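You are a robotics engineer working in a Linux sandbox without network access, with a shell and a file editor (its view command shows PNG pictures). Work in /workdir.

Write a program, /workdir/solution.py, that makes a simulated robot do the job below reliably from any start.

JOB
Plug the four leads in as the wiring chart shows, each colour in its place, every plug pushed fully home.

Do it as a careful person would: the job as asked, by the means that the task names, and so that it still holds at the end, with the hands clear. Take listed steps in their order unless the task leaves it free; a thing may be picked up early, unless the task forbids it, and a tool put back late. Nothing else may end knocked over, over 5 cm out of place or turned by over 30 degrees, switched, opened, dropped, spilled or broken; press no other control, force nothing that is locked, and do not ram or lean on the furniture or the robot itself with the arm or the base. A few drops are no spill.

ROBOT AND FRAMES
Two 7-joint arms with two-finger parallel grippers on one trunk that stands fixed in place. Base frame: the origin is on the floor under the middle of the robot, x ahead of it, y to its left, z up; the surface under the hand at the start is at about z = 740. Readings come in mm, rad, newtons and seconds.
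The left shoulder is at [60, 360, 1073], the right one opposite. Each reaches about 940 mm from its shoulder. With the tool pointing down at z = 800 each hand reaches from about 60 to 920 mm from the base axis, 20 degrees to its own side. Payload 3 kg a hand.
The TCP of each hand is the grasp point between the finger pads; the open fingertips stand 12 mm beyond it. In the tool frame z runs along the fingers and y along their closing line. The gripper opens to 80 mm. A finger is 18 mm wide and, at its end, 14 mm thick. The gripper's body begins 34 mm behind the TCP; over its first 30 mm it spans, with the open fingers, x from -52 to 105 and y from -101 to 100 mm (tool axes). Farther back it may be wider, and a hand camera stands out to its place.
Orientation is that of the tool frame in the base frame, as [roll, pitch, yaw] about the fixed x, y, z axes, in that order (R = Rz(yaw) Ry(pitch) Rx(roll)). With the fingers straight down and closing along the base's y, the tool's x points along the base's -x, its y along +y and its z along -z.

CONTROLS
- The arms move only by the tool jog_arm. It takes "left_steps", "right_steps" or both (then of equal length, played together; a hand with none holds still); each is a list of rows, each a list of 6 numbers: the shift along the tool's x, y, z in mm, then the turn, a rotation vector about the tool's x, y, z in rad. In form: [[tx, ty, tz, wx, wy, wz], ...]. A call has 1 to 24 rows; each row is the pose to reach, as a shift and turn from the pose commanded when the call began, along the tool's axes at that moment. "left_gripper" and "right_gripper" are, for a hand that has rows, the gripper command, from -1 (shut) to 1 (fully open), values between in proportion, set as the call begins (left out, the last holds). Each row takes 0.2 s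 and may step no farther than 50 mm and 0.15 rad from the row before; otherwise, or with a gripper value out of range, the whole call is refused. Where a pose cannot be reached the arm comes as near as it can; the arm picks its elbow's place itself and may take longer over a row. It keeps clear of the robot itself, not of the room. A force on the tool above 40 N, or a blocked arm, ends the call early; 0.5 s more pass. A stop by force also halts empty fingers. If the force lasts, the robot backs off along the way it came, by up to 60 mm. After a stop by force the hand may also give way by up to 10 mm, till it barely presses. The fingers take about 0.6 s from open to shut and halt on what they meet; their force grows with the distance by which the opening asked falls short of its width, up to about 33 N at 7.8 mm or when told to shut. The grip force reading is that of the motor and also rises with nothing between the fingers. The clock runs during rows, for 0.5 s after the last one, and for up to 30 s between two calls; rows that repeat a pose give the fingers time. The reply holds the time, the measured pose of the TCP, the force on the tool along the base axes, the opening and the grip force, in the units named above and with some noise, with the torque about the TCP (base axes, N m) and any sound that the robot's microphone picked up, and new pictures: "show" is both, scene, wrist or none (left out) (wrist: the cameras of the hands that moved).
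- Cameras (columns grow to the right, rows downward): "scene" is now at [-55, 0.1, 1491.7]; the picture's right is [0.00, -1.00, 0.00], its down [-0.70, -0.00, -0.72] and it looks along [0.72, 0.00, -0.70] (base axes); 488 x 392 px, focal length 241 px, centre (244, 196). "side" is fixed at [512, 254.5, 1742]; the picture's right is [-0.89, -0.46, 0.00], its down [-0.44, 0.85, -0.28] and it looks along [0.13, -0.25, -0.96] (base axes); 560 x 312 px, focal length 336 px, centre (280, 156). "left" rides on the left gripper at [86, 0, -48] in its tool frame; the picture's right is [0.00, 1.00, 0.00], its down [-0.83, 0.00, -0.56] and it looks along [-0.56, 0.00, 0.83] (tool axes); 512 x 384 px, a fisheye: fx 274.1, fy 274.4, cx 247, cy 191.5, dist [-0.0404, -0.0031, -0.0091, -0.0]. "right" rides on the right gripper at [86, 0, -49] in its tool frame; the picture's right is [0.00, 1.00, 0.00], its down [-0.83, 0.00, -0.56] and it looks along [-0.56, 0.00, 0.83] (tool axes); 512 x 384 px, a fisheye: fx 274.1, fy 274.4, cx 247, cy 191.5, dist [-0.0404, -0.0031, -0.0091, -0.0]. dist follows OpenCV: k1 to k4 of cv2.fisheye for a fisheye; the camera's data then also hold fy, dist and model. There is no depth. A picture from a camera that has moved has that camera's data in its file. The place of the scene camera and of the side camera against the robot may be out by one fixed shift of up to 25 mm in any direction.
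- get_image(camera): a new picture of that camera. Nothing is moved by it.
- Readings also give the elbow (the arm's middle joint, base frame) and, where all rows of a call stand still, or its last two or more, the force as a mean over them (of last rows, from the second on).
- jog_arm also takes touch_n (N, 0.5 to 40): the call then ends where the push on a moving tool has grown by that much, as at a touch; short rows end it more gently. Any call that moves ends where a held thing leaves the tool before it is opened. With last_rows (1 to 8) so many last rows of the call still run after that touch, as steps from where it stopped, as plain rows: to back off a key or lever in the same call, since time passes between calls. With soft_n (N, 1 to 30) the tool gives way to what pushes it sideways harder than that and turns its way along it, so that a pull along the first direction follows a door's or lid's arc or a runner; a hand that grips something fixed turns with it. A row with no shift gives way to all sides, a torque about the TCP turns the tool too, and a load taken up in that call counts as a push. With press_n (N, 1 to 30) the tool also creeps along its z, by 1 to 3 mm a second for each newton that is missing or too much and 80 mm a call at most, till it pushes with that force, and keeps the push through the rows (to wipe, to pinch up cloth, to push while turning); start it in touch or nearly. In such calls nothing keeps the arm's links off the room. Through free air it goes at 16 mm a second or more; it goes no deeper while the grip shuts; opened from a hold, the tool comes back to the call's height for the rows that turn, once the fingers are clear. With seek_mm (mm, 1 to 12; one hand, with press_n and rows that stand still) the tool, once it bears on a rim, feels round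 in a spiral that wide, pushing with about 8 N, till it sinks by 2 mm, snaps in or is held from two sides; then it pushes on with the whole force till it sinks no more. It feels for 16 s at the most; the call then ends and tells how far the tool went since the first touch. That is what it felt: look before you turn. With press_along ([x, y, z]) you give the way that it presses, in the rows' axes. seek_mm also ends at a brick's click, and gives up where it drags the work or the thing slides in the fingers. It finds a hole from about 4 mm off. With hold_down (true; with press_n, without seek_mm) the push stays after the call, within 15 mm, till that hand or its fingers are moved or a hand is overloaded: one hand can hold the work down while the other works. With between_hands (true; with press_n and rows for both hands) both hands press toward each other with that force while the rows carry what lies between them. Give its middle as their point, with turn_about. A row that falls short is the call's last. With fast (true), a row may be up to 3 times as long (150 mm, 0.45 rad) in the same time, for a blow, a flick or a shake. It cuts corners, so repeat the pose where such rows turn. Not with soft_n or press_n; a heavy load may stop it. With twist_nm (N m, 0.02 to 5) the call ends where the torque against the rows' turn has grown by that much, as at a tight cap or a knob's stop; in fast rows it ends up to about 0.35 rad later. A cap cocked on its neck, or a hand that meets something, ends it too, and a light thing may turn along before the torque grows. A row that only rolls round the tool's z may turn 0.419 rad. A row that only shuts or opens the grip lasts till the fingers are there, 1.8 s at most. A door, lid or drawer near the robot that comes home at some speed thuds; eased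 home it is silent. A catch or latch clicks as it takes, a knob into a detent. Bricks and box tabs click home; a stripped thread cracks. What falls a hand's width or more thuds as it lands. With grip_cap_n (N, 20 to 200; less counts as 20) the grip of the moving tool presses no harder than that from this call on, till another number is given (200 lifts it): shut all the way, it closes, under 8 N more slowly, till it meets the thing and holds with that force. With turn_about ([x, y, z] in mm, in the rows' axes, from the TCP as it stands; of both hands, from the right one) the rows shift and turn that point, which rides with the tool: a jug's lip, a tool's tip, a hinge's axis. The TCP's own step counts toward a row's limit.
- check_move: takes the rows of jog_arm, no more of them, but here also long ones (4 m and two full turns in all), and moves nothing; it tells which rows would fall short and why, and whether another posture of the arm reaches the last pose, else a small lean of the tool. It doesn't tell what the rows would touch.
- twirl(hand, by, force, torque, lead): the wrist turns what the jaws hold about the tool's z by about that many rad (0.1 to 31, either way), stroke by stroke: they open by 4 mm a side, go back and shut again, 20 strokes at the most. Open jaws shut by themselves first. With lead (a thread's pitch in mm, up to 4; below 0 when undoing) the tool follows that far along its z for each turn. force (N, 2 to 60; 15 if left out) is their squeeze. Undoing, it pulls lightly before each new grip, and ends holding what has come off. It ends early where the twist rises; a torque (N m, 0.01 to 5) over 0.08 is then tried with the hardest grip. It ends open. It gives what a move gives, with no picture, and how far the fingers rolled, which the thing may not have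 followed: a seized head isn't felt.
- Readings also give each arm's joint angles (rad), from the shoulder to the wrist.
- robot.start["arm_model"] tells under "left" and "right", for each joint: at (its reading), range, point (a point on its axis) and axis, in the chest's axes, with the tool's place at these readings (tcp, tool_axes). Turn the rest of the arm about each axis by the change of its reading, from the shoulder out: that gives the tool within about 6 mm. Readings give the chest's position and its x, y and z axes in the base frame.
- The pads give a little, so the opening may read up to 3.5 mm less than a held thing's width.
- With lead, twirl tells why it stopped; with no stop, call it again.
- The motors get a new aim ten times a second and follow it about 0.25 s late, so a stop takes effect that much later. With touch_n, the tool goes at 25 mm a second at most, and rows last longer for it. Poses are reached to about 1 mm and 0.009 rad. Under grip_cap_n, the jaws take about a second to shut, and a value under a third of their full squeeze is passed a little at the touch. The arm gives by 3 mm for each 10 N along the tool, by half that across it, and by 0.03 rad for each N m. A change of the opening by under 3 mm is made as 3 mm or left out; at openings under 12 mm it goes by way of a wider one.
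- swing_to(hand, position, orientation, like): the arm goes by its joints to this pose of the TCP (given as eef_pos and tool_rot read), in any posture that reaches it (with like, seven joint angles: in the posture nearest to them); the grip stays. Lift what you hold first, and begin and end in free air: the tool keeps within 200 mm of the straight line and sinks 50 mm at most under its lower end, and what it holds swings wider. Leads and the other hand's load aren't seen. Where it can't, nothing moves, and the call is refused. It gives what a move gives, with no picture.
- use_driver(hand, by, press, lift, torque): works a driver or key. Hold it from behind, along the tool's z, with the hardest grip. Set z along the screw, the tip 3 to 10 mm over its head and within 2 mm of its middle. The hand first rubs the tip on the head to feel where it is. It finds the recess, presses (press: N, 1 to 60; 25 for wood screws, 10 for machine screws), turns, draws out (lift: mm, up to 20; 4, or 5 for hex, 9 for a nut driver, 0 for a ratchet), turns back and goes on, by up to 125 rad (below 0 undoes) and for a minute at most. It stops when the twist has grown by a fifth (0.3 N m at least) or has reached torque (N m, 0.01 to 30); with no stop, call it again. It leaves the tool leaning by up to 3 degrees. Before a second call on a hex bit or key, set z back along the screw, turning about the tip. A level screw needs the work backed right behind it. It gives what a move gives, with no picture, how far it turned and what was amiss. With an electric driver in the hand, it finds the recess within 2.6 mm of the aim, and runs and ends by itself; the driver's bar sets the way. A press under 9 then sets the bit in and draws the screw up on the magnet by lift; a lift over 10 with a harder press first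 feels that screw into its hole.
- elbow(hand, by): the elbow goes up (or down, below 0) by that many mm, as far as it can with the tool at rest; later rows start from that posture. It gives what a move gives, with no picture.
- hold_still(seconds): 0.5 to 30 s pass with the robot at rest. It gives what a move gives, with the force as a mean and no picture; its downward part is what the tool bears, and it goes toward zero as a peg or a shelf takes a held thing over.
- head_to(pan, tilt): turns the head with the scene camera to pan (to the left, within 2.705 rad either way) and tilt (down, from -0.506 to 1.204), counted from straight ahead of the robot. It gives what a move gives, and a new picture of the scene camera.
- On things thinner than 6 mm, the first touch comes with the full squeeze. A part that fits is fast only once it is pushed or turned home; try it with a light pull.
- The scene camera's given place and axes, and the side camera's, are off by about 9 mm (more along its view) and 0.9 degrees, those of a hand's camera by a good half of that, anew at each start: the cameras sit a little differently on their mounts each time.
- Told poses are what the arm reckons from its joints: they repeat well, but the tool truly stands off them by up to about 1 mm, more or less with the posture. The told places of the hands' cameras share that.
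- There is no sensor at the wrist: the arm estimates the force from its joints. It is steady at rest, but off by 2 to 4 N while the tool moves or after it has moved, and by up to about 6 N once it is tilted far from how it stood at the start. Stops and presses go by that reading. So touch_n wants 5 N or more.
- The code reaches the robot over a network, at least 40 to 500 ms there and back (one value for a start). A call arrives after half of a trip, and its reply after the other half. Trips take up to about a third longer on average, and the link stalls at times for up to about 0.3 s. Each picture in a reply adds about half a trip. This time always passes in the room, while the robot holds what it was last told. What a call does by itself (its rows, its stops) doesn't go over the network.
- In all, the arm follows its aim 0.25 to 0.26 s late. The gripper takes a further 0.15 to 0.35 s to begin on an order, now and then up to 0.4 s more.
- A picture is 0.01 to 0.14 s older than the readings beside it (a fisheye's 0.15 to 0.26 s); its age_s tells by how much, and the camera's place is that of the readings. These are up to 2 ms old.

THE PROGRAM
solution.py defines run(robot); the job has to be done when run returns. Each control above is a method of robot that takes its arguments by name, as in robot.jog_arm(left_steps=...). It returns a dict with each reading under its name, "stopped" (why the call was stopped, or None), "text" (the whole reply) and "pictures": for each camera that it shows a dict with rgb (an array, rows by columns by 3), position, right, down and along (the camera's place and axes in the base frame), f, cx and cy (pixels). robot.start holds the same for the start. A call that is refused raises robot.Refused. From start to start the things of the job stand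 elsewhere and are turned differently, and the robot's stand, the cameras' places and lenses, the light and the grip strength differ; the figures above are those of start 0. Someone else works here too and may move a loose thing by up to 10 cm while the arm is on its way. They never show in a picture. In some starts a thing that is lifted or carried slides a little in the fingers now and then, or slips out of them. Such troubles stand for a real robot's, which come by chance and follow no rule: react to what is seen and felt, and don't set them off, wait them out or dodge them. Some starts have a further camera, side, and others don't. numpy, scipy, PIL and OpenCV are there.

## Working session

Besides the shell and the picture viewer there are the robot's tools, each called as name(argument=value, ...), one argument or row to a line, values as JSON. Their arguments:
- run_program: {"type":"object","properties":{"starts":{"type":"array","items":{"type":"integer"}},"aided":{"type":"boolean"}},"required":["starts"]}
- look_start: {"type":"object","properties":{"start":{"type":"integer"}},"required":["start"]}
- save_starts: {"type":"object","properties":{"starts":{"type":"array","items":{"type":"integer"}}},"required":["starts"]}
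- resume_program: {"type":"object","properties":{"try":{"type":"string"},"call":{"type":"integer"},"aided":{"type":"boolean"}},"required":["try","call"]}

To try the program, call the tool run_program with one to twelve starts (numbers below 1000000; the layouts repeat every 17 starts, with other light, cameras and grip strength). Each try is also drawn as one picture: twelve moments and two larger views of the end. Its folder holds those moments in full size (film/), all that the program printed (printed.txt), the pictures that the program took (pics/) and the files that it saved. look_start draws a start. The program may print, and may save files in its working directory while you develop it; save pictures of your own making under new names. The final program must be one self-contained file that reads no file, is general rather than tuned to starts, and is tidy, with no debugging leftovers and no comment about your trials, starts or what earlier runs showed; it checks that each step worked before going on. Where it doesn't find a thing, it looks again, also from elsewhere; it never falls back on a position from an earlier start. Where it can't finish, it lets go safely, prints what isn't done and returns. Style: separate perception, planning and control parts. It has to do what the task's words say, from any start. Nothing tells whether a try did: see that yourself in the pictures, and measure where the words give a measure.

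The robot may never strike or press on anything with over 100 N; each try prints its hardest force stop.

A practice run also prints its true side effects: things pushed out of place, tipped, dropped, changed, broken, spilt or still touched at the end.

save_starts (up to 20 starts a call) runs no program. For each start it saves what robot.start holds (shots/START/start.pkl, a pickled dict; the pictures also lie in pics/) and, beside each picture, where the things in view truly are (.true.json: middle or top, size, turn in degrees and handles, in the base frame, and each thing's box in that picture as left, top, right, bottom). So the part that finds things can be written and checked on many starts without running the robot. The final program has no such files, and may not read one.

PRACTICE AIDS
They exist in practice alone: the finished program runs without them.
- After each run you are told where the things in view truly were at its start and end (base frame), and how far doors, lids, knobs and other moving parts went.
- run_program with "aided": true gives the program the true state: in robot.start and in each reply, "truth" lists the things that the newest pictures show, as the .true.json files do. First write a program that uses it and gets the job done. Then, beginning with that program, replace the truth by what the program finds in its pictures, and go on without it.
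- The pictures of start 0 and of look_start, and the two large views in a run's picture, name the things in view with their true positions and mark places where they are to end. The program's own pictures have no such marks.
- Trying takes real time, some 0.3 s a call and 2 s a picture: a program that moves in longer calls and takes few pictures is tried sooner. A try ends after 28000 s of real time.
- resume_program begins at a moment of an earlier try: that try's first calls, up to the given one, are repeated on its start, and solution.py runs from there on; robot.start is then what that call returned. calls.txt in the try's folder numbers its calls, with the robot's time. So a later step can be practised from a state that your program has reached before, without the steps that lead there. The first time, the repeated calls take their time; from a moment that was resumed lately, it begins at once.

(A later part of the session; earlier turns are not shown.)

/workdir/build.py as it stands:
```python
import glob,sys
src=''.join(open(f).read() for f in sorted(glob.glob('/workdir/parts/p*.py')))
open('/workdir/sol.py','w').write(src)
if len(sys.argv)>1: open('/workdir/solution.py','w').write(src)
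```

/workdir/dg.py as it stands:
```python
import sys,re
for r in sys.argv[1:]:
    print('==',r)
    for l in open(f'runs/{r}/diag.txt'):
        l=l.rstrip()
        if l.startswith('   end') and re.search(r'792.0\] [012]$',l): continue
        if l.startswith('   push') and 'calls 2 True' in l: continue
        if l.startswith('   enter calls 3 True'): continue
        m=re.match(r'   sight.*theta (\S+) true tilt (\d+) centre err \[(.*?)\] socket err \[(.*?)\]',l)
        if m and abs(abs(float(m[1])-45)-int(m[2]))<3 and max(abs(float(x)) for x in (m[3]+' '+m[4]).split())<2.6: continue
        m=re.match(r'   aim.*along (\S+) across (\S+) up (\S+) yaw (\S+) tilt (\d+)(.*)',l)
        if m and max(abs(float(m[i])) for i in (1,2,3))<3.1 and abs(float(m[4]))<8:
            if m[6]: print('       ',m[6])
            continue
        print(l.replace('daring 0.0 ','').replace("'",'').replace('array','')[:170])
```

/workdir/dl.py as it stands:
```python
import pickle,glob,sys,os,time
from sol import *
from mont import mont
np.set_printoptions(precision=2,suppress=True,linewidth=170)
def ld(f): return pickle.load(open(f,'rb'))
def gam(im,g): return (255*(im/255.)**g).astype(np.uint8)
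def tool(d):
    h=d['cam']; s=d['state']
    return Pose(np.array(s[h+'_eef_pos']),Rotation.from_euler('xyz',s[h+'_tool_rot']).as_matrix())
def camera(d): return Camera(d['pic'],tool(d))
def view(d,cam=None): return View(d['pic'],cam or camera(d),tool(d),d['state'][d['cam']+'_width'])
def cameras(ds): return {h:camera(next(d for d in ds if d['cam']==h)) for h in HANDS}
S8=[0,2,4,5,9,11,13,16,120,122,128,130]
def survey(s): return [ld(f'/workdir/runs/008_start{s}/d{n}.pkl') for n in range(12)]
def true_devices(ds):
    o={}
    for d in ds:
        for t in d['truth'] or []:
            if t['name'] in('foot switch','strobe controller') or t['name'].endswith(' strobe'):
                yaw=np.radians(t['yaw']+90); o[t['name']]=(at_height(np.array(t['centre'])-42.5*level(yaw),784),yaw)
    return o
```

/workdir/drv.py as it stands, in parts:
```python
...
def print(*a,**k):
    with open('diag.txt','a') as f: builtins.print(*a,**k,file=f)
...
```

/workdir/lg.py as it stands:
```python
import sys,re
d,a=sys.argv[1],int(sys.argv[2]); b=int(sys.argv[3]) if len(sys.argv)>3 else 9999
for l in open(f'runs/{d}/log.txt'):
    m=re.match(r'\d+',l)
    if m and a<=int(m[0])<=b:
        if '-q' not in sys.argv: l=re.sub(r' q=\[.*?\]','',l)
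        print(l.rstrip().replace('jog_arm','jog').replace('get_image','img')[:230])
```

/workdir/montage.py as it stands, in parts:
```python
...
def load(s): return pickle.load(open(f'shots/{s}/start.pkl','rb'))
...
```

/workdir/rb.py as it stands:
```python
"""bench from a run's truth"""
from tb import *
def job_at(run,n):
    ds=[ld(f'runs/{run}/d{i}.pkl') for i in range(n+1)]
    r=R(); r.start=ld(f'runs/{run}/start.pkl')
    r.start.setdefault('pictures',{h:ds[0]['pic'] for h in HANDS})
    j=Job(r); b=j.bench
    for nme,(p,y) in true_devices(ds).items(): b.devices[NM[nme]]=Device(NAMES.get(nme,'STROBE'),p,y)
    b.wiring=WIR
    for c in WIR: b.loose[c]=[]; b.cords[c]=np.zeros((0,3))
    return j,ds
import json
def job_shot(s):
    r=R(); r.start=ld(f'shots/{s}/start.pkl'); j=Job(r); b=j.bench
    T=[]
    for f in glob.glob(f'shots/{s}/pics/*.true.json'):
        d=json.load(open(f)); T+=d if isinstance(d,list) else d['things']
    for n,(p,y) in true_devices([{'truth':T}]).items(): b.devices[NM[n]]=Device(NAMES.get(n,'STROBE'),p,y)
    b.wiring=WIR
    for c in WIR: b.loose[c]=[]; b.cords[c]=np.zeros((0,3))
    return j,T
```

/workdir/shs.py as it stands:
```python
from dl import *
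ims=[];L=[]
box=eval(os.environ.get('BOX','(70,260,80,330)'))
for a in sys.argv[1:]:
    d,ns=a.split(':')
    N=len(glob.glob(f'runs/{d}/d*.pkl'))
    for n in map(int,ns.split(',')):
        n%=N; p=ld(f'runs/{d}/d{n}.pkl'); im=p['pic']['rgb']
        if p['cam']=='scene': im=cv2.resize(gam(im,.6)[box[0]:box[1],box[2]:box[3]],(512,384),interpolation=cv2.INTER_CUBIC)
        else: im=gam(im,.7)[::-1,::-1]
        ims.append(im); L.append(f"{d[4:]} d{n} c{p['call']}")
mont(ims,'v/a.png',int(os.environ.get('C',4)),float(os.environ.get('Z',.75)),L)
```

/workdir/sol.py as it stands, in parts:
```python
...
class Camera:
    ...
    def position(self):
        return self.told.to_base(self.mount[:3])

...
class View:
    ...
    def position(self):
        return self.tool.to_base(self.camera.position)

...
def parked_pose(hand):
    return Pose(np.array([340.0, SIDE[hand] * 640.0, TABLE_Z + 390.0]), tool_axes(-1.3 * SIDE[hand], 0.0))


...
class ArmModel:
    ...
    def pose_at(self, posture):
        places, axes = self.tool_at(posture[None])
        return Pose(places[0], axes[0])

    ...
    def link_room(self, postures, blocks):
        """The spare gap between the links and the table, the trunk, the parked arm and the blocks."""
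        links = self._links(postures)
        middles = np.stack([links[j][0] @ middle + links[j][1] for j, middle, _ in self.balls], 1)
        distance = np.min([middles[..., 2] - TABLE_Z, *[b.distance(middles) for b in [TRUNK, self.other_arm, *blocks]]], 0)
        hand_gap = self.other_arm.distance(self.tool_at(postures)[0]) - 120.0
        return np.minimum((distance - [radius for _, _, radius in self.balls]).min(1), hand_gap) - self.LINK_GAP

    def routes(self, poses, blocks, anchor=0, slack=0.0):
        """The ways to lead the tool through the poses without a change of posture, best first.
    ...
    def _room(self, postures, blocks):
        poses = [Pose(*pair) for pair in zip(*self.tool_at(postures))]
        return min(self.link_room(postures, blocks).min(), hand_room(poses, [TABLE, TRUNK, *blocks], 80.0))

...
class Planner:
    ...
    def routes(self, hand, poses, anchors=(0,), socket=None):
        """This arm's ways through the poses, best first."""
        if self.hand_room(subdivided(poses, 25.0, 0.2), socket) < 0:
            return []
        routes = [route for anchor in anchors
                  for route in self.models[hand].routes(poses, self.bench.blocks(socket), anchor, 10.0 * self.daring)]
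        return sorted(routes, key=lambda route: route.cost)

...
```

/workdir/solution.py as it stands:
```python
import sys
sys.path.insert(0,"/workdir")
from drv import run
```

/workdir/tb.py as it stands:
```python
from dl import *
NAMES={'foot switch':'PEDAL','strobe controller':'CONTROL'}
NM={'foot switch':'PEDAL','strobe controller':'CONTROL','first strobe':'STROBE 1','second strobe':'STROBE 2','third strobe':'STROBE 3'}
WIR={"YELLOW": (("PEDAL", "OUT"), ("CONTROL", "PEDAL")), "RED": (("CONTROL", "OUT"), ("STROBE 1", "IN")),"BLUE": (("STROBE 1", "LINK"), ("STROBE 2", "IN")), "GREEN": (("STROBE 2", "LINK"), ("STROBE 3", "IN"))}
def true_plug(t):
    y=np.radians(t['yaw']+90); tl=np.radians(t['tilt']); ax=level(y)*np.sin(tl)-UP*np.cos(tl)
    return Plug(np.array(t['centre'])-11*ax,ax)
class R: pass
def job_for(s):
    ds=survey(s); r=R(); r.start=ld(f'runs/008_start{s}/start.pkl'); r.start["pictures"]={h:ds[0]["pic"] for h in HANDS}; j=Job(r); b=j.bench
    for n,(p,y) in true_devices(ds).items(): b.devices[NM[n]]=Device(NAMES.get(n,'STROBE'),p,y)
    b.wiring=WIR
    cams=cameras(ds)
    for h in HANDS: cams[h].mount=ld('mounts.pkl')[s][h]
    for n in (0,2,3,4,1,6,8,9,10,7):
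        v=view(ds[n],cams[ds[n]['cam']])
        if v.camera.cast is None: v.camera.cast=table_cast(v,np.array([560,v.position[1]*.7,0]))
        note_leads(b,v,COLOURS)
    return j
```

```bash
cd /workdir && python3 build.py && cat > t_tr.py <<'E'
from rb import *
import time
j,ds=job_at('023_start11',45); b=j.bench
m=j.rig.models['left']
blocks=b.blocks()
for q in ([1.33,1.32,-1.01,1.72,0.05,-0.23,1.19],[1.63,0.83,-1.21,2.03,-0.06,-0.07,0.97],[-2.32,1.43,2.2,2.31,-1.01,1.91,-1.16]):
    q=np.array(q); print(m.pose_at(q).position.round(), m.link_room(q[None],blocks), m._room(q[None],blocks))
for r in m.routes([parked_pose('left')],blocks): print(r.postures[0].round(2), round(r.cost,2))
print(m.low,m.high)
E
python3 t_tr.py; grep -n "swing_to l" runs/023_start11/log.txt | grep "640.0\|639" | cut -c1-200
```

```text
[741.  -7. 842.] [-26.68] -26.680850143591215
[ 681.  -10. 1040.] [-108.05] -108.04517487888461
[ 341.  639. 1129.] [305.48] 305.4764291828519
[-2.24  1.53  2.23  2.3  -1.07  2.02 -1.11] 2.68
[-2.27  1.5   2.22  2.3  -1.05  1.98 -1.13] 2.68
[-2.23  1.55  2.23  2.3  -1.08  2.03 -1.1 ] 2.7
[-2.31  1.44  2.21  2.31 -1.02  1.93 -1.16] 2.88
[-2.47  1.24  2.19  2.33 -0.9   1.74 -1.27] 5.08
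[-0.55 -0.52 -0.2   2.42 -0.11  1.23 -1.99] 10.34
[-0.59 -0.51 -0.17  2.42 -0.09  1.23 -2.01] 10.35
[-0.63 -0.51 -0.13  2.42 -0.07  1.23 -2.02] 10.39
[-0.52 -0.52 -0.23  2.42 -0.12  1.23 -1.98] 10.4
[-0.52 -0.52 -0.23  2.42 -0.12  1.23 -1.98] 10.42
[-0.7  -0.51 -0.07  2.42 -0.04  1.23 -2.05] 10.48
[-0.49 -0.53 -0.26  2.42 -0.13  1.23 -1.97] 10.51
[-0.48 -0.53 -0.26  2.42 -0.14  1.24 -1.96] 10.54
[-0.76 -0.51 -0.02  2.42 -0.01  1.23 -2.07] 10.6
[-0.4  -0.54 -0.33  2.42 -0.18  1.24 -1.93] 10.92
[-0.88 -0.51  0.08  2.42  0.04  1.23 -2.12] 10.96
[-0.37 -0.54 -0.35  2.42 -0.19  1.24 -1.92] 11.03
[-0.35 -0.55 -0.37  2.42 -0.2   1.25 -1.91] 11.16
[-0.34 -0.55 -0.38  2.42 -0.21  1.25 -1.9 ] 11.24
[-0.34 -0.55 -0.38  2.42 -0.21  1.25 -1.9 ] 11.25
[-0.34 -0.55 -0.38  2.42 -0.21  1.25 -1.9 ] 11.26
[-0.32 -0.55 -0.39  2.42 -0.21  1.25 -1.9 ] 11.33
[-0.31 -0.56 -0.4   2.42 -0.22  1.25 -1.89] 11.41
[-0.31 -0.56 -0.41  2.42 -0.22  1.25 -1.89] 11.44
[-0.26 -0.57 -0.44  2.42 -0.24  1.26 -1.87] 11.74
[-0.25 -0.57 -0.45  2.42 -0.25  1.26 -1.86] 11.82
[-0.25 -0.57 -0.45  2.42 -0.25  1.26 -1.86] 11.83
[-0.23 -0.57 -0.47  2.42 -0.26  1.26 -1.85] 11.99
[-0.21 -0.58 -0.48  2.41 -0.27  1.26 -1.84] 12.15
[-0.21 -0.58 -0.49  2.41 -0.27  1.26 -1.84] 12.22
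[-0.2  -0.58 -0.5   2.41 -0.28  1.27 -1.84] 12.3
[-0.2  -0.58 -0.5   2.41 -0.28  1.27 -1.84] 12.32
[-0.18 -0.59 -0.51  2.41 -0.29  1.27 -1.83] 12.48
[-0.13 -0.61 -0.55  2.41 -0.32  1.28 -1.8 ] 13.01
[-2.86 -1.73 -2.86  0.1  -2.86 -0.58 -3.65] [2.86 1.73 2.86 2.85 2.86 3.12 2.08]
36:36 swing_to l t=73.5 p=[340.0, 639.8, 1130.1] F=[1.2, 0.2, 1.4] w=80.0 q=[-2.32  1.43  2.2   2.31 -1.01  1.91 -1.16] dq=0.10  
173:173 swing_to l t=296.9 p=[639.5, 93.8, 800.2] F=[2.9, 0.5, -0.7] w=80.0 q=[-0.33  0.98  0.9   1.74 -0.96  1.01 -1.56] dq=0.04  
232:232 swing_to l t=513.8 p=[309.7, 639.9, 1229.8] F=[2.4, 0.3, 0.1] w=24.0 q=[-2.44  1.22  2.36  2.13 -0.79  1.96 -1.3 ] dq=0.24  
233:233 swing_to l t=515.0 p=[340.5, 640.0, 1130.2] F=[2.4, 1.4, 1.8] w=24.0 q=[-2.32  1.43  2.2   2.31 -1.01  1.91 -1.16] dq=0.10  
313:313 swing_to l t=676.6 p=[639.7, 183.3, 888.2] F=[-0.2, -0.5, 1.5] w=13.3 q=[0.12 0.49 0.12 1.87 0.23 0.96 0.4 ] dq=0.00  
433:433 swing_to l t=900.5 p=[309.5, 639.6, 1230.3] F=[0.6, 0.9, 0.6] w=80.0 q=[-2.44  1.21  2.36  2.13 -0.79  1.96 -1.3 ] dq=0.24  
434:434 swing_to l t=902.5 p=[339.6, 640.0, 1130.2] F=[1.8, 0.4, 2.4] w=80.0 q=[-2.32  1.43  2.21  2.31 -1.01  1.92 -1.16] dq=0.10  
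```

```bash
cd /workdir && grep -il "refus" runs/02*/log.txt; grep -ih "refus" runs/02*/log.txt runs/019*/log.txt | cut -c1-260 | head; cat dev.py | head -60; cat parts/p2d_hold.py
```

```text
runs/020_start6/log.txt
runs/020_start7/log.txt
runs/021_start10/log.txt
runs/021_start2/log.txt
runs/022_start4/log.txt
runs/023_start0/log.txt
runs/023_start9/log.txt
184 swing_to REFUSED it found no way there; nothing moved
192 swing_to REFUSED it found no way there; nothing moved
200 swing_to REFUSED it found no way there; nothing moved
49 swing_to REFUSED it found no way there; nothing moved
297 swing_to REFUSED it found no way there; nothing moved
136 swing_to REFUSED it found no way there; nothing moved
56 swing_to REFUSED it found no way there; nothing moved
64 swing_to REFUSED it found no way there; nothing moved
295 swing_to REFUSED it found no way there; nothing moved
303 swing_to REFUSED it found no way there; nothing moved
"""dev helpers: logging wrapper around the robot"""
import pickle,numpy as np,time
np.set_printoptions(precision=2,suppress=True,linewidth=170)
class Logged:
    def __init__(s,robot,verbose=True):
        s.r=robot; s.start=robot.start; s.Refused=robot.Refused; s.last=robot.start; s.n=0; s.truth=robot.start.get('truth'); s.f=open('log.txt','w'); s.npic=0
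        pickle.dump({k:({c:{a:b for a,b in p.items() if a!='rgb'} for c,p in v.items()} if k=='pictures' else v) for k,v in robot.start.items()},open('start.pkl','wb'))
    def __getattr__(s,name):
        def f(**k):
            s.n+=1
            try: r=getattr(s.r,name)(**k)
            except s.Refused as e:
                print(s.n,name,'REFUSED',e,file=s.f,flush=True); raise
            if r.get('truth') is not None: s.truth=r['truth']
            if 'left_eef_pos' in r:
                s.last=r
                h=k.get('hand') or ('left' if 'left_steps' in k else 'right' if 'right_steps' in k else None)
                ex=[l[:500] for l in r['text'].split('\n') if not l.startswith(('left_','right_','chest','head ','time','left joints','right joints','stops so far','truth'))]
                o={a:b for a,b in k.items() if a in('touch_n','press_n','seek_mm','left_gripper','right_gripper','soft_n')}
                if h: print(s.n,name,h[0],f"t={r['time']} p={r[h+'_eef_pos']} F={r[h+'_contact_force']} w={r[h+'_width']} q={np.array(r[h+'_joint angles'])}",
                    ('dq=%.2f'%np.abs(np.array(k['like'])-r[h+'_joint angles']).max()) if 'like' in k else '',o or '',ex or '',file=s.f,flush=True)
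                else: print(s.n,name,r['time'],ex or '',file=s.f,flush=True)
            for c,p in (r.get('pictures') or {}).items():
                pickle.dump({'pic':p,'cam':c,'call':s.n,'truth':r.get('truth'),'state':{a:b for a,b in s.last.items() if a not in('pictures','text','truth','arm_model')}},open(f'd{s.npic}.pkl','wb'))
                print(s.n,name,c,f'd{s.npic}',file=s.f,flush=True); s.npic+=1
            return r
        return f


# ---- The plug in the hand

def peak(values, places, near, within):
    """The place of the greatest value near this place, finer than the places' spacing."""
    fine = np.arange(near - within, near + within, 0.02)
    return fine[np.argmax(CubicSpline(places, values)(fine))]


def barrel_end(views, colour, grids, along, near):
    """Where the barrel's colour ends toward the pin, and the grids' column of its middle; or
    None if no barrel is there. The grids run along the plug in steps of FINE_STEP."""
    image = np.mean([view.sample(view.rgb.astype(np.float32), grid) for view, grid in zip(views, grids)], 0)
    hue = (image[..., ::2] - image[..., 1:2]) @ np.array(COLOURS[colour], np.float32)
    hue = cv2.morphologyEx(hue, cv2.MORPH_CLOSE, np.ones((1, 21), np.uint8))      # over the shine
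    body = cv2.blur(hue, (round(13.0 / FINE_STEP) | 1, round(9.0 / FINE_STEP) | 1))
    column = body[np.abs(along - near + 8.0) < 8.0].mean(0).argmax()
    rim = peak(-gaussian_filter1d(hue[:, max(column - 18, 0):column + 19].mean(1), 0.4 / FINE_STEP, order=1), along, near, 11.0)
    behind = (along > rim - 12.0) & (along < rim - 2.0)
    shade = np.mean([view.sample(tint(view, colour), grid[behind]) for view, grid in zip(views, grids)], 0)
    if shade[:, max(column - 22, 0):column + 23].mean() < 0.2:
        return None
    return rim, body[np.abs(along - rim + 6.0) < 1.0].mean(0).argmax()


def edge_directions(view, grid):
    """The picture's edges as complex numbers, whose angle is twice that of the edge's normal."""
    logs = blurred(np.log(view.sample(view.rgb.astype(np.float32), grid) + 12.0), 0.3 / FINE_STEP)
    down, right = np.gradient(logs, FINE_STEP, axis=(0, 1))
    return ((right + 1j * down) ** 2).sum(2) / ((right ** 2 + down ** 2).sum(2) + 0.002) ** 0.8


@cache
def tip_pattern():
    """The edge directions of a pin's round end, and against them those of a pin that goes on."""
    radius = 2.8
    down, right = np.mgrid[-32:33, -20:21] * FINE_STEP
    outward = right + 1j * np.maximum(down + radius, 0.0)
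    outline = np.exp(-((np.abs(outward) - radius) / 0.5) ** 2 + 2j * np.angle(outward))
    sides = np.exp(-((np.abs(right) - radius) / 0.5) ** 2)
    pattern = np.where(down < -radius, 0.3, 1.0) * outline - 0.3 * sides * (down > 0)
    return pattern / np.abs(pattern).sum()


def pin_ends(views, colour, expected):
    """Where the two ends of collar and pin seem to lie along the plug that is expected in the
    tool frame, from pictures with different things behind it; or None."""
    grid = plane_grid(expected.point(30.0), -expected.axis, np.array([0.0, 1.0, 0.0]), 84.0, 32.0, FINE_STEP)
    along, grids = (grid[:, 0] - expected.middle) @ expected.axis, [view.tool.to_base(grid) for view in views]
    found = barrel_end(views, colour, grids, along, BARREL_HALF)
    if found is None:
        return None
    rim, column = found
    edges = np.mean([edge_directions(view, grid) for view, grid in zip(views, grids)], 0)
    scores = cv2.filter2D(edges.real, -1, tip_pattern().real) + cv2.filter2D(edges.imag, -1, tip_pattern().imag)
    scores = scores[:, max(column - 5, 0):column + 6].max(1)
    tip = peak(scores, along, rim + 34.5, 7.0)
    on_pin = np.abs(along - rim - 22.0) < 8.0
    shade = np.mean([view.sample(tint(view, colour), grid[on_pin]) for view, grid in zip(views, grids)], 0)
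    is_cord = shade[:, max(column - 12, 0):column + 13].max(1).mean() > 0.5
    return np.array([rim, tip]) if np.interp(tip, along, scores) > 0.12 and not is_cord else None


def seeming_ends(plug, expected, eye):
    """What pin_ends gives for this plug, seen from this eye."""
    def facing(axis):
        return np.array([axis[2], 0.0, -axis[0]])
    rays = np.array([plug.point(along) + radius * facing(plug.axis) - eye
                     for along, radius in ((BARREL_HALF, BARREL_RADIUS), (PIN_END, PIN_RADIUS))])
    reach = (expected.middle - eye) @ facing(expected.axis) / (rays @ facing(expected.axis))
    return (eye + rays * reach[:, None] - expected.middle) @ expected.axis


def gauge_camera(view, colour, hold):
    """Learns from a plug that is gripped, and still lies flat, how long its pin looks."""
    seen = pin_ends([view], colour, hold)
    if seen is not None:
        excess = np.diff(seen - seeming_ends(hold, hold, view.camera.position))[0]
        if abs(excess) < 2.5:
            view.camera.pin_excess.append(excess)


def held_plug(views, colour, expected):
    """The plug in the tool frame, or None. It may have slid and turned between the fingers;
    the length that its pin seems to have tells how far that has come toward the camera."""
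    seen, camera = pin_ends(views, colour, expected), views[0].camera
    if seen is None:
        return None
    seen[1] -= np.median(camera.pin_excess or [0.0])

    def moved(slide, turn):
        axis = rotation([0.0, turn, 0.0]) @ expected.axis
        return Plug(expected.point(GRIP_PLACE) + (slide - GRIP_PLACE) * axis, axis)

    def misfit(unknowns):
        error = seeming_ends(moved(*unknowns), expected, camera.position) - seen
        return [error[0], error[1] - error[0], unknowns[1] * 1.5]

    return moved(*least_squares(misfit, np.zeros(2)).x)


def standing_height(view, colour, place):
    """How far the plug of this colour in the socket at this place stands above home, or None.
    Both ends of the barrel count, since a cord may hang before one of them."""
    step, sight = 0.5, place - view.position
    grid = plane_grid(place + 35.0 * UP, UP, level(yaw_of(sight) - np.pi / 2), 110.0, 20.0, step)
    bulge = -BARREL_RADIUS * sight[2] / np.linalg.norm(sight[:2])       # of its lower rim, seen from above
    inner, outer = round((2 * BARREL_HALF + bulge) / step) | 1, round(5.0 / step)
    pattern = np.r_[np.full(outer, -0.25 / outer), np.full(inner, 1.0 / inner), np.full(outer, -0.25 / outer)]
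    scores = cv2.sepFilter2D(view.sample(tint(view, colour), grid), -1, np.full(19, 1 / 19), pattern).max(1)
    heights = grid[:, 0, 2] + bulge / 2 - SEATED_Z
    best = np.argmax(scores * (heights > -6.0) * (heights < PIN_DEPTH + 2.0))
    return heights[best] if scores[best] > 0.3 else None
```

```bash
cd /workdir && python3 dg.py 023_start0 023_start4 023_start9 023_start13 023_start2 023_start11
```

```text
== 023_start0
[c34 d11] wiring ok True True
[c34 d11] YELLOW lean 0.79 skew 0.00 (PEDAL, OUT) left cost 0.9 yaw -0.60 t 59.0
   sight [c61 d17] theta 50.6 true tilt 8 centre err [1.2 0.5 0.1] socket err [ 3.4 -2. ] w 13.2
   push [c67 d17] from 10.8 to 29.4 calls 3 True [-8.3 -1.4 18.9]
[c74 d19] YELLOW lean 0.52 skew 0.00 (CONTROL, PEDAL) left cost 1.2 yaw -0.15 t 126.0
   aim [c81 d21] err along -0.8 across 0.7 up -11.3 yaw 5 tilt 81 rel [-156.  -49.] dir 153
   sight [c96 d24] theta 55.4 true tilt 7 centre err [ 1.7  0.3 -1.6] socket err [ 3.5 -0.7] w 13.4
[c104 d25] RED lean -0.30 skew 0.00 (move, False, ([674.,  47.])) right cost 0.5 yaw -3.14 t 166.7
[c131 d27] GREEN lean 0.79 skew 0.00 (STROBE 2, LINK) right cost 1.5 yaw 0.60 t 210.9
[c172 d35] GREEN lean 0.52 skew -0.25 (STROBE 3, IN) right cost 1.2 yaw 0.15 t 266.7
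   aim [c180 d37] err along -2.4 across 0.0 up -13.6 yaw -7 tilt 85 rel [-124.   30.] dir -139
[c202 d41] RED lean 0.79 skew 0.00 (CONTROL, OUT) right cost 1.8 yaw 0.45 t 307.1
   push [c238 d47] from 11.3 to 31.9 calls 3 True [-12.3  -6.   20.3]
[c248 d49] RED lean 0.52 skew 0.00 (STROBE 1, IN) left cost 1.4 yaw -0.15 t 382.1
   aim [c255 d51] err along -1.2 across 0.5 up -7.0 yaw -13 tilt 75 rel [-125.   86.] dir 172
   sight [c269 d54] theta 53.1 true tilt 4 centre err [ 4.6  0.4 -3.7] socket err [ 2.4 -0.2] w 13.6
   push [c274 d54] from 7.5 to 29.5 calls 3 True [-4.6  3.7 22.3]
[c277 d55] BLUE lean 0.79 skew 0.00 (STROBE 1, LINK) left cost 3.3 yaw -0.30 t 427.3
   push [c325 d61] from 9.7 to 31.2 calls 4 True [-0.8  4.  22.1]
[c331 d63] BLUE lean -0.30 skew 0.00 (move, False, ([-221.,   64.])) right cost 0.1 yaw -1.08 t 517.7
         rel [-104.   -8.] dir 143
[c357 d66] BLUE lean 0.79 skew 0.00 (STROBE 2, IN) right cost 0.7 yaw 0.15 t 558.1
         rel [-177.   34.] dir 137
   sight [c377 d71] theta 45.6 true tilt 1 centre err [-1.1 -0.8 -1. ] socket err [-2.9  0.4] w 13.2
All leads are plugged in as the chart shows.
heights [0.9, 1.9, -0.3, -1.4, 0.6, 1.1, -1.0, -1.1, 0.1, 1.2, 2.8, 0.9, 0.9, 4.7, 1.7, 1.2]
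DONE 8 t 630.2 calls 402 pics 77
== 023_start4
[c34 d11] wiring ok True True
[c34 d11] GREEN lean 0.79 skew 0.00 (STROBE 2, LINK) right cost 2.9 yaw 0.75 t 58.8
[c75 d19] GREEN lean 0.52 skew -0.25 (STROBE 3, IN) right cost 1.0 yaw 0.45 t 124.9
         rel [-125.   21.] dir -140
   sight [c97 d24] theta 63.0 true tilt 16 centre err [-2.2  0.1 -0.9] socket err [-3.8  0.5] w 13.3
[c105 d25] BLUE lean -0.30 skew 0.00 (move, False, ([561., -46.])) left cost 0.7 yaw -3.14 t 167.9
[c138 d27] YELLOW lean 0.79 skew 0.25 (CONTROL, PEDAL) right cost 2.5 yaw 0.60 t 220.8
[c183 d35] YELLOW lean 0.52 skew 0.00 (PEDAL, OUT) left cost 1.5 yaw -0.30 t 295.6
         rel [-130.   49.] dir -139
   sight [c205 d40] theta 57.2 true tilt 7 centre err [ 1.2 -1.6 -1.3] socket err [0.1 0.6] w 13.4
[c213 d41] RED lean 0.30 skew 0.00 (move, True, ([574.,  90.])) right cost 2.7 yaw 0.00 t 346.6
[c252 d44] RED lean 0.79 skew 0.00 (CONTROL, OUT) right cost 2.1 yaw 0.45 t 438.9
[c293 d52] RED lean 0.52 skew -0.25 (STROBE 1, IN) left cost 2.1 yaw -0.15 t 500.5
   aim [c304 d54] err along 2.0 across 1.2 up 1.0 yaw -9 tilt 83 rel [-132.   41.] dir -146
   sight [c317 d57] theta 61.8 true tilt 11 centre err [-0.3 -0.3 -0.6] socket err [-0.6  1.5] w 13.4
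[c325 d58] BLUE lean 0.79 skew 0.00 (STROBE 1, LINK) left cost 1.5 yaw -0.30 t 558.0
[c368 d66] BLUE lean -0.30 skew 0.00 (move, False, ([-239.,  -57.])) right cost 0.1 yaw 0.24 t 623.7
   aim [c380 d69] err along 4.9 across 1.3 up -9.9 yaw -0 tilt 90 rel [-81.   4.] dir 152
[c393 d70] BLUE lean 0.79 skew 0.00 (STROBE 2, IN) right cost 1.0 yaw 0.15 t 663.5
         rel [-163.  -61.] dir 152
   sight [c413 d75] theta 46.6 true tilt 1 centre err [-1.6  0.7 -1.8] socket err [-3.1 -0.8] w 13.2
All leads are plugged in as the chart shows.
heights [-1.0, -2.2, 0.3, 2.0, -0.4, -0.9, 0.1, -1.3, 1.1, 2.7, 2.2, 2.5, 2.8, 3.8, 4.6, 3.2]
DONE 8 t 731.2 calls 437 pics 81
== 023_start9
[c34 d11] wiring ok True True
[c34 d11] GREEN lean 0.79 skew 0.00 (STROBE 2, LINK) left cost 1.0 yaw -0.60 t 65.5
[c73 d19] GREEN lean 0.52 skew 0.50 (STROBE 3, IN) right cost 2.1 yaw -0.00 t 129.3
         rel [-126.  -32.] dir 142
   sight [c96 d24] theta 63.2 true tilt 15 centre err [-0.4 -0.8  1.3] socket err [1.5 0.2] w 13.3
[c104 d25] BLUE lean 0.79 skew 0.25 (STROBE 1, LINK) left cost 3.4 yaw -0.60 t 186.5
[c147 d33] BLUE lean 0.65 skew 0.25 (STROBE 2, IN) left cost 1.8 yaw 0.15 t 260.9
         rel [-123.  -25.] dir 146
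[c174 d39] YELLOW lean 0.79 skew 0.00 (PEDAL, OUT) left cost 3.2 yaw -0.60 t 301.1
[c213 d47] YELLOW lean 0.52 skew -0.25 (CONTROL, PEDAL) left cost 0.8 yaw -0.30 t 367.7
   aim [c223 d49] err along 0.9 across 0.5 up 3.0 yaw 8 tilt 78 rel [-144.  -52.] dir 146
   sight [c237 d52] theta 57.1 true tilt 6 centre err [ 1.5 -0.2 -1.7] socket err [ 0.7 -0.4] w 13.6
[c245 d53] RED lean 0.79 skew 0.00 (STROBE 1, IN) right cost 3.2 yaw 0.15 t 419.3
[c299 d61] RED lean 0.52 skew -0.25 (CONTROL, OUT) left cost 2.2 yaw 0.15 t 507.2
         rel [-113.   33.] dir -146
   enter calls 3 False depth 15.3
   enter calls 3 False depth -0.3
   enter calls 4 False depth -0.1
[c359 d72] Setback: the RED plug does not go into CONTROL OUT
[c362 d73] RED lean 0.52 skew -0.50 (CONTROL, OUT) left cost 2.5 yaw 0.15 t 632.2
         rel [-113.   36.] dir -146
All leads are plugged in as the chart shows.
heights [1.3, 2.4, 1.2, 1.0, 1.5, 1.3, 1.5, 1.7, 1.6, 1.1, 0.7, 0.9, 0.6, 2.1, 0.8, 1.4]
DONE 8 t 693.5 calls 401 pics 84
== 023_start13
[c34 d11] wiring ok True True
[c34 d11] BLUE lean -0.30 skew 0.00 (move, False, ([546.,  31.])) left cost 0.8 yaw -2.74 t 70.2
[c62 d14] BLUE lean 0.79 skew 0.00 (STROBE 1, LINK) right cost 1.0 yaw 0.45 t 176.0
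[c103 d22] BLUE lean 0.52 skew -0.25 (STROBE 2, IN) left cost 1.1 yaw -0.15 t 251.5
   aim [c113 d24] err along 1.6 across 0.8 up 1.0 yaw -9 tilt 82 rel [-105.   82.] dir -158
   sight [c126 d27] theta 58.0 true tilt 9 centre err [ 2.7 -0.5 -1. ] socket err [ 1.2 -0. ] w 13.4
[c134 d28] RED lean 0.79 skew 0.00 (CONTROL, OUT) right cost 2.9 yaw 0.60 t 308.1
[c180 d36] RED lean 0.79 skew 0.25 (STROBE 1, IN) left cost 0.9 yaw -0.00 t 427.4
   aim [c187 d38] err along -0.2 across 0.4 up 2.0 yaw -9 tilt 81 rel [-158.    2.] dir -144
   sight [c201 d41] theta 40.0 true tilt 7 centre err [ 3.4  0.3 -0.9] socket err [ 1.6 -0.4] w 13.2
[c208 d42] GREEN lean 0.79 skew 0.00 (STROBE 2, LINK) right cost 3.6 yaw 0.60 t 474.2
[c253 d50] GREEN lean 0.52 skew -0.25 (STROBE 3, IN) right cost 1.4 yaw 0.75 t 586.6
         rel [-122.   29.] dir -140
   sight [c274 d55] theta 64.4 true tilt 16 centre err [ 0.2 -0.1  1.8] socket err [ 0.8 -0.3] w 13.2
[c282 d56] YELLOW lean -0.30 skew 0.00 (move, False, ([576., 255.])) left cost 1.7 yaw -3.14 t 640.3
[c298 d61] Setback: the YELLOW plug has been moved
[c298 d61] YELLOW lean 0.79 skew 0.00 (PEDAL, OUT) left cost 3.3 yaw -0.60 daring 1.0 t 672.1
[c334 d69] YELLOW lean 0.52 skew 0.00 (CONTROL, PEDAL) left cost 0.8 yaw -0.30 t 765.2
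         rel [-143.  -35.] dir 142
   sight [c357 d74] theta 58.1 true tilt 7 centre err [ 2.9  0.6 -0.9] socket err [ 1.9 -1. ] w 12.9
   push [c366 d74] from 7.6 to 29.3 calls 6 True [0.9 2.6 1.9]
All leads are plugged in as the chart shows.
heights [0.4, 2.5, 0.4, 0.4, 1.0, 1.9, 2.1, 2.6, 1.7, 0.5, 1.0, 0.6, 1.3, 1.9, 1.2, 1.6]
DONE 8 t 873.3 calls 382 pics 80
== 023_start2
[c34 d11] wiring ok True True
[c34 d11] GREEN lean 0.79 skew 0.00 (STROBE 2, LINK) right cost 2.6 yaw 0.60 t 63.1
[c75 d19] GREEN lean 0.52 skew -0.25 (STROBE 3, IN) right cost 1.5 yaw 0.15 t 133.8
         rel [-117.   24.] dir -137
[c105 d25] BLUE lean 0.79 skew 0.25 (STROBE 1, LINK) right cost 1.4 yaw 0.45 t 179.4
[c150 d33] BLUE lean -0.30 skew 0.40 (move, False, ([-226.,  -50.])) left cost 0.1 yaw -0.58 t 249.7
   aim [c162 d35] err along 2.4 across 1.2 up -8.6 yaw -5 tilt 86 rel [-107.  119.] dir 178
[c170 d35] Setback: the fingers missed the BLUE plug
[c174 d36] BLUE lean 0.52 skew 0.00 (STROBE 2, IN) left cost 0.6 yaw -0.15 t 296.1
         rel [-104.  116.] dir -173
   sight [c195 d41] theta 60.6 true tilt 11 centre err [1.4 0.5 0.3] socket err [ 2.2 -0.4] w 13.3
   push [c203 d41] from 8.2 to 29.9 calls 5 True [-2.   7.5 21.3]
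[c206 d42] YELLOW lean 0.79 skew 0.00 (PEDAL, OUT) left cost 1.3 yaw -0.60 t 358.3
[c208 d42] Setback: stopped (left hand): the force on the tool passed its limit at 40 N (the readings are from after the stop); the commanded pose is now the measured one
[c208 d42] YELLOW lean 0.79 skew 0.00 (PEDAL, OUT) left cost 1.3 yaw -0.60 t 363.1
[c210 d42] Setback: stopped (left hand): the force on the tool passed its limit at 40 N (the readings are from after the stop); the commanded pose is now the measured one
[c210 d42] YELLOW lean 0.79 skew 0.25 (PEDAL, OUT) left cost 1.4 yaw -0.60 t 367.4
[c249 d50] YELLOW lean 0.52 skew 0.00 (CONTROL, PEDAL) left cost 2.0 yaw 0.15 t 426.9
         rel [-120.   -2.] dir 150
[c276 d56] RED lean 0.79 skew 0.00 (CONTROL, OUT) right cost 2.0 yaw 0.60 t 466.6
[c318 d64] RED lean 0.52 skew -0.25 (STROBE 1, IN) left cost 1.4 yaw -0.00 t 535.0
         rel [-128.   38.] dir -144
[c412 d89] Setback: no plug can be taken
[c458 d103] Setback: no plug can be taken
STOP no plug can be taken
heights [0.5, 1.5, 0.1, 2.1, 1.4, 0.6, 1.0, 2.0, 1.9, None, None, None, 5.9, 2.0, 5.4, 4.3, 2.2, 1.8, -0.4, 0.0]
DONE 7 t 851.7 calls 493 pics 115
== 023_start11
[c34 d11] wiring ok True True
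[c34 d11] GREEN lean 0.79 skew 0.00 (STROBE 2, LINK) right cost 3.8 yaw 0.60 t 65.3
[c74 d19] GREEN lean -0.30 skew 0.00 (move, False, ([-235.,   38.])) right cost 0.3 yaw -0.96 t 132.7
         rel [-114.   27.] dir -139
[c97 d22] GREEN lean 0.65 skew 0.25 (STROBE 3, IN) right cost 1.4 yaw 0.15 t 175.0
         rel [-162.   23.] dir -151
[c125 d28] BLUE lean 0.79 skew 0.00 (STROBE 1, LINK) left cost 1.7 yaw -0.60 t 216.0
[c171 d36] BLUE lean -0.30 skew 0.00 (move, False, ([-221.,  -65.])) left cost 0.2 yaw 1.08 t 291.1
         rel [-117.  -22.] dir 145
[c194 d39] BLUE lean 0.52 skew 0.00 (STROBE 2, IN) left cost 1.3 yaw -0.00 t 332.0
         rel [-127.  -28.] dir 178
[c222 d45] RED lean 0.79 skew 0.00 (STROBE 1, IN) right cost 4.0 yaw 0.15 t 373.8
[c223 d45] Setback: there is no free way for the left arm
[c223 d45] RED lean 0.79 skew 0.00 (STROBE 1, IN) right cost 4.0 yaw 0.15 t 405.9
[c226 d45] Setback: stopped (left hand): the force on the tool passed its limit at 84 N (the readings are from after the stop); the commanded pose is now the measured one
[c226 d45] RED lean 0.79 skew 0.25 (STROBE 1, IN) right cost 3.0 yaw 0.15 t 440.8
[c228 d45] Setback: stopped (left hand): the force on the tool passed its limit at 47 N (the readings are from after the stop); the commanded pose is now the measured one
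[c228 d45] RED lean 0.79 skew 0.25 (STROBE 1, IN) right cost 3.0 yaw 0.15 t 475.0
   push [c267 d51] from 10.8 to 30.0 calls 3 True [-14.7  -7.7  21.6]
[c278 d53] RED lean -0.30 skew 0.00 (move, False, ([-233.,  -47.])) left cost 0.2 yaw 0.99 t 591.8
         rel [-69.  64.] dir 178
[c301 d56] RED lean 0.79 skew 0.00 (CONTROL, OUT) left cost 0.6 yaw -0.15 daring 1.0 t 629.5
   aim [c308 d58] err along -2.0 across -1.0 up 1.0 yaw -13 tilt 82 rel [-203.  -30.] dir -148
   push [c328 d61] from 11.6 to 29.9 calls 3 True [-5.3  2.5 20.9]
[c331 d62] YELLOW lean 0.79 skew 0.00 (PEDAL, OUT) left cost 1.3 yaw -0.60 daring 1.0 t 710.0
   sight [c361 d68] theta 45.6 true tilt 1 centre err [ 2.1  0.5 -0.5] socket err [ 2.7 -2.8] w 13.0
[c371 d70] YELLOW lean -0.30 skew 0.00 (move, False, ([-216.,   98.])) left cost 0.1 yaw -1.22 t 801.4
         rel [-66.  33.] dir 121
[c391 d73] YELLOW lean 0.79 skew 0.00 (CONTROL, PEDAL) left cost 0.6 yaw -0.15 t 832.2
         rel [-164.   69.] dir 117
All leads are plugged in as the chart shows.
heights [0.3, 3.5, 0.9, -0.4, 0.1, 0.2, 2.0, -0.2, -1.5, 0.5, 0.7, 0.8, 0.4, 1.2, 0.4, 1.1]
DONE 8 t 902.5 calls 434 pics 84
```

```bash
cd /workdir && python3 lg.py 023_start2 196 216 -q; python3 - <<'E'
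import pickle,numpy as np
last={}
for i in range(0,100):
    d=pickle.load(open(f'/workdir/runs/023_start2/d{i}.pkl','rb'))
    for t in d['truth'] or []:
        if 'plug' in t['name']: continue
        k=t['name']; v=np.r_[t['centre'],t['yaw']]
        if k in last and np.abs(v-last[k]).max()>1.5: print(i,d['call'],k,last[k],v)
        last[k]=v
E
```

```text
196 jog l t=324.0 p=[753.4, -174.5, 843.9] F=[3.2, 0.2, -0.3] w=13.3 q=[ 0.99  1.28 -0.63  1.03 -0.92  0.18  1.74]
197 jog l t=326.3 p=[753.5, -174.1, 836.6] F=[4.4, 0.5, 0.9] w=13.3 q=[ 0.99  1.3  -0.64  1.01 -0.92  0.19  1.75]  {'touch_n': 10.0} ["stopped in row 8 (left hand): the force on the tool changed by as much as was asked; the comman
198 jog l t=331.9 p=[749.4, -175.0, 827.6] F=[4.2, 0.9, 0.7] w=13.3 q=[ 1.01  1.32 -0.67  1.01 -0.92  0.19  1.78]  {'press_n': 12.0, 'seek_mm': 7.0} ['the left tool went since the first touch: [-4.0, -0.7, -8.8]', 'stopped in row 
199 jog l t=334.7 p=[749.4, -175.2, 827.2] F=[3.6, 1.2, 2.7] w=13.3 q=[ 1.02  1.32 -0.68  1.01 -0.91  0.2   1.79]  {'touch_n': 28.0} ["stopped in row 10 (left hand): the force on the tool changed by as much as was asked; the comma
200 jog l t=344.5 p=[753.1, -174.7, 817.2] F=[4.7, 0.3, 1.9] w=13.3 q=[ 1.01  1.36 -0.7   0.97 -0.9   0.18  1.82]  {'press_n': 25.0, 'seek_mm': 3.0} ['the left tool went since the first touch: [3.1, 0.3, -9.8]', 'stopped in row 1 
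201 jog l t=347.2 p=[755.0, -175.1, 809.2] F=[0.6, 2.6, 3.0] w=13.3 q=[ 0.96  1.37 -0.61  0.93 -0.86  0.22  1.71]  {'press_n': 25.0} ['stopped in row 10 (left hand): the force on the tool passed its limit at 40 N (the readings are
202 jog l t=351.8 p=[754.9, -174.5, 806.2] F=[-0.1, 1.1, 2.3] w=13.3 q=[ 0.96  1.38 -0.63  0.93 -0.86  0.2   1.74]  {'press_n': 25.0, 'seek_mm': 3.0} ['the left tool went since the first touch: [-0.2, 0.6, -2.9]', 'heard: snap', '
203 jog l t=354.5 p=[754.7, -174.9, 806.0] F=[-2.0, 7.5, 21.3] w=13.3 q=[ 0.97  1.39 -0.65  0.92 -0.86  0.2   1.75]  {'press_n': 21.0}
204 jog l t=356.7 p=[754.6, -174.9, 805.9] F=[3.6, 0.2, 0.0] w=30.0 q=[ 0.98  1.38 -0.66  0.93 -0.86  0.2   1.76]  {'left_gripper': -0.25}
205 jog l t=358.3 p=[695.0, -165.8, 838.3] F=[4.9, 0.0, 0.0] w=30.0 q=[ 1.28  1.24 -0.9   1.37 -0.82  0.03  1.89]
206 img left d42
207 jog l t=361.0 p=[666.1, -165.3, 935.9] F=[4.6, 1.2, -1.5] w=30.0 q=[ 1.42  1.01 -0.95  1.6  -0.67  0.03  1.63]
208 swing_to l t=363.1 p=[623.8, -88.5, 770.0] F=[2.4, 0.5, -0.1] w=30.0 q=[ 1.05  0.94 -0.37  1.61 -0.86  0.48  0.93] dq=0.60  ['stopped (left hand): the force on the tool passed its limit at 40 N (the readings are from after the
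209 jog l t=365.3 p=[593.4, -88.4, 869.5] F=[2.0, 0.5, -1.1] w=30.0 q=[ 1.11  0.67 -0.38  1.8  -0.86  0.57  0.89]
210 swing_to l t=367.4 p=[555.0, -76.4, 771.2] F=[1.5, -0.3, 2.1] w=30.0 q=[ 0.71  0.84  0.18  1.68 -1.18  0.98  0.13] dq=0.12  ['stopped (left hand): the force on the tool passed its limit at 40 N (the readings are from after the
211 swing_to l t=369.8 p=[618.0, -67.5, 847.3] F=[0.4, -1.1, -0.2] w=30.0 q=[ 0.39  1.04  0.68  1.31 -1.31  1.55 -0.79] dq=0.06
212 jog l t=371.6 p=[618.0, -67.6, 847.3] F=[0.5, -0.4, -0.4] w=79.8 q=[ 0.39  1.03  0.68  1.31 -1.31  1.55 -0.79]  {'left_gripper': 1.0}
213 img left d43
214 jog l t=373.6 p=[553.0, -66.2, 882.1] F=[2.0, 0.6, -0.1] w=79.8 q=[ 0.35  0.86  0.74  1.55 -1.23  1.57 -0.68]
215 img left d44
216 jog l t=375.5 p=[617.3, -67.0, 847.6] F=[0.1, 0.4, 0.0] w=79.8 q=[ 0.39  1.03  0.68  1.31 -1.3   1.55 -0.79]Traceback (most recent call last):
  File "<stdin>", line 7, in <module>
KeyError: 'yaw'
```

```bash
cd /workdir && cat > mv.py <<'E'
"""when did the boxes move?"""
import pickle,numpy as np,sys,glob
np.set_printoptions(precision=1,suppress=True)
for run in sys.argv[1:]:
    last={}; print('==',run)
    for i in range(len(glob.glob(f'runs/{run}/d*.pkl'))):
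        d=pickle.load(open(f'runs/{run}/d{i}.pkl','rb'))
        for t in d['truth'] or []:
            if 'plug' in t['name'] or 'yaw' not in t or 'lead' in t['name']: continue
            k=t['name']; v=np.r_[t['centre'],t['yaw']]
            if k in last and np.abs(v-last[k][1]).max()>2.5: print(f'd{last[k][0]}..d{i} c{d["call"]}',k,last[k][1],v)
            last[k]=i,v
E
python3 mv.py 023_start2 023_start0 023_start4 023_start9 023_start11 023_start13
```

```text
== 023_start2
d70..d71 c357 strobe controller [788. 168. 762. -88.] [791. 188. 762. -95.]
== 023_start0
== 023_start4
== 023_start9
== 023_start11
== 023_start13
```

```bash
cd /workdir && python3 lg.py 023_start2 336 372; python3 shs.py 023_start2:69,70,71,72,73,74
```

```text
336 swing_to l t=567.5 p=[669.6, 90.3, 904.3] F=[0.7, 0.0, -0.5] w=12.9 dq=0.02
337 swing_to l t=568.7 p=[683.7, 65.2, 907.3] F=[0.4, 0.6, -0.1] w=12.9 dq=0.02
338 swing_to l t=569.9 p=[699.5, 39.4, 910.7] F=[-0.2, 0.7, -2.3] w=12.9 dq=0.01
339 swing_to l t=571.4 p=[714.7, 13.4, 914.2] F=[1.8, 0.8, -0.1] w=12.9 dq=0.02
340 jog l t=572.3 p=[715.0, 13.8, 914.4] F=[2.3, 0.7, -1.0] w=12.9
341 img left d67
342 swing_to l t=574.0 p=[722.8, 13.7, 894.0] F=[1.5, 0.5, -0.1] w=12.9 dq=0.03
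343 img left d68
344 swing_to l t=575.6 p=[731.4, 14.3, 874.6] F=[2.9, 0.8, 0.0] w=12.9 dq=0.03
345 img left d69
346 jog l t=577.8 p=[773.2, 14.0, 845.7] F=[3.8, 0.2, -0.9] w=12.9
347 jog l t=580.1 p=[772.9, 14.2, 837.8] F=[3.7, 1.8, 0.6] w=12.9  {'touch_n': 10.0} ["stopped in row 8 (left hand): the force on the tool changed by as much as was asked; the commanded pose now lies on the row's line, as far alon
348 jog l t=584.9 p=[771.4, 13.9, 819.9] F=[3.4, -0.4, -0.6] w=12.9  {'press_n': 12.0, 'seek_mm': 7.0} ['the left tool went since the first touch: [-1.4, 0.1, -17.9]', 'stopped in row 1 (left hand): it sank and bears again, or is 
349 jog l t=587.9 p=[771.6, 13.4, 808.2] F=[-5.1, 2.6, 16.1] w=12.9  {'touch_n': 28.0} ['heard: snap']
350 jog l t=590.0 p=[772.0, 13.8, 807.0] F=[3.6, -1.6, 1.2] w=12.9  {'press_n': 21.0} ['stopped in row 7 (left hand): the force on the tool passed its limit at 40 N (the readings are from after the stop); the commanded pose is now
351 jog l t=591.3 p=[771.9, 13.8, 806.9] F=[3.4, -1.5, -0.8] w=30.0  {'left_gripper': -0.25}
352 jog l t=592.8 p=[709.7, 15.1, 838.1] F=[4.2, 1.4, -0.7] w=30.0
353 img left d70
354 swing_to l t=595.6 p=[716.7, 203.6, 829.7] F=[2.7, -1.1, -0.7] w=28.5 dq=0.01
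355 swing_to l t=597.5 p=[672.4, 255.7, 927.6] F=[1.0, -0.6, -1.0] w=28.5 dq=0.03
356 jog l t=599.2 p=[672.5, 255.4, 927.5] F=[1.0, -0.8, -1.0] w=79.8  {'left_gripper': 1.0}
357 img left d71
358 swing_to l t=602.3 p=[658.5, 159.3, 927.9] F=[1.3, 0.1, -0.5] w=79.8 dq=0.01
359 img left d72
360 swing_to l t=605.0 p=[656.4, 202.4, 917.6] F=[0.0, -1.2, 0.1] w=79.8 dq=0.01
361 swing_to l t=607.0 p=[658.7, 253.6, 928.2] F=[0.5, 0.4, -1.4] w=79.8 dq=0.04
362 img left d73
363 swing_to l t=610.1 p=[666.3, 69.8, 927.2] F=[1.1, 0.6, -0.9] w=79.8 dq=0.00
364 img left d74
365 swing_to l t=612.4 p=[656.8, 103.9, 928.2] F=[0.0, -1.1, -1.1] w=79.8 dq=0.01
366 img left d75
367 swing_to l t=615.0 p=[656.1, 149.8, 916.3] F=[0.9, -1.5, -0.6] w=79.8 dq=0.03
368 swing_to l t=616.9 p=[656.7, 197.8, 927.7] F=[0.3, -0.3, -0.4] w=79.8 dq=0.03
369 img left d76
370 swing_to l t=620.0 p=[665.9, -120.1, 927.7] F=[1.5, 0.1, -0.3] w=79.8 dq=0.02
371 img left d77
372 swing_to l t=623.1 p=[603.9, 138.9, 783.8] F=[0.3, -1.3, 0.2] w=79.8 dq=0.04
```

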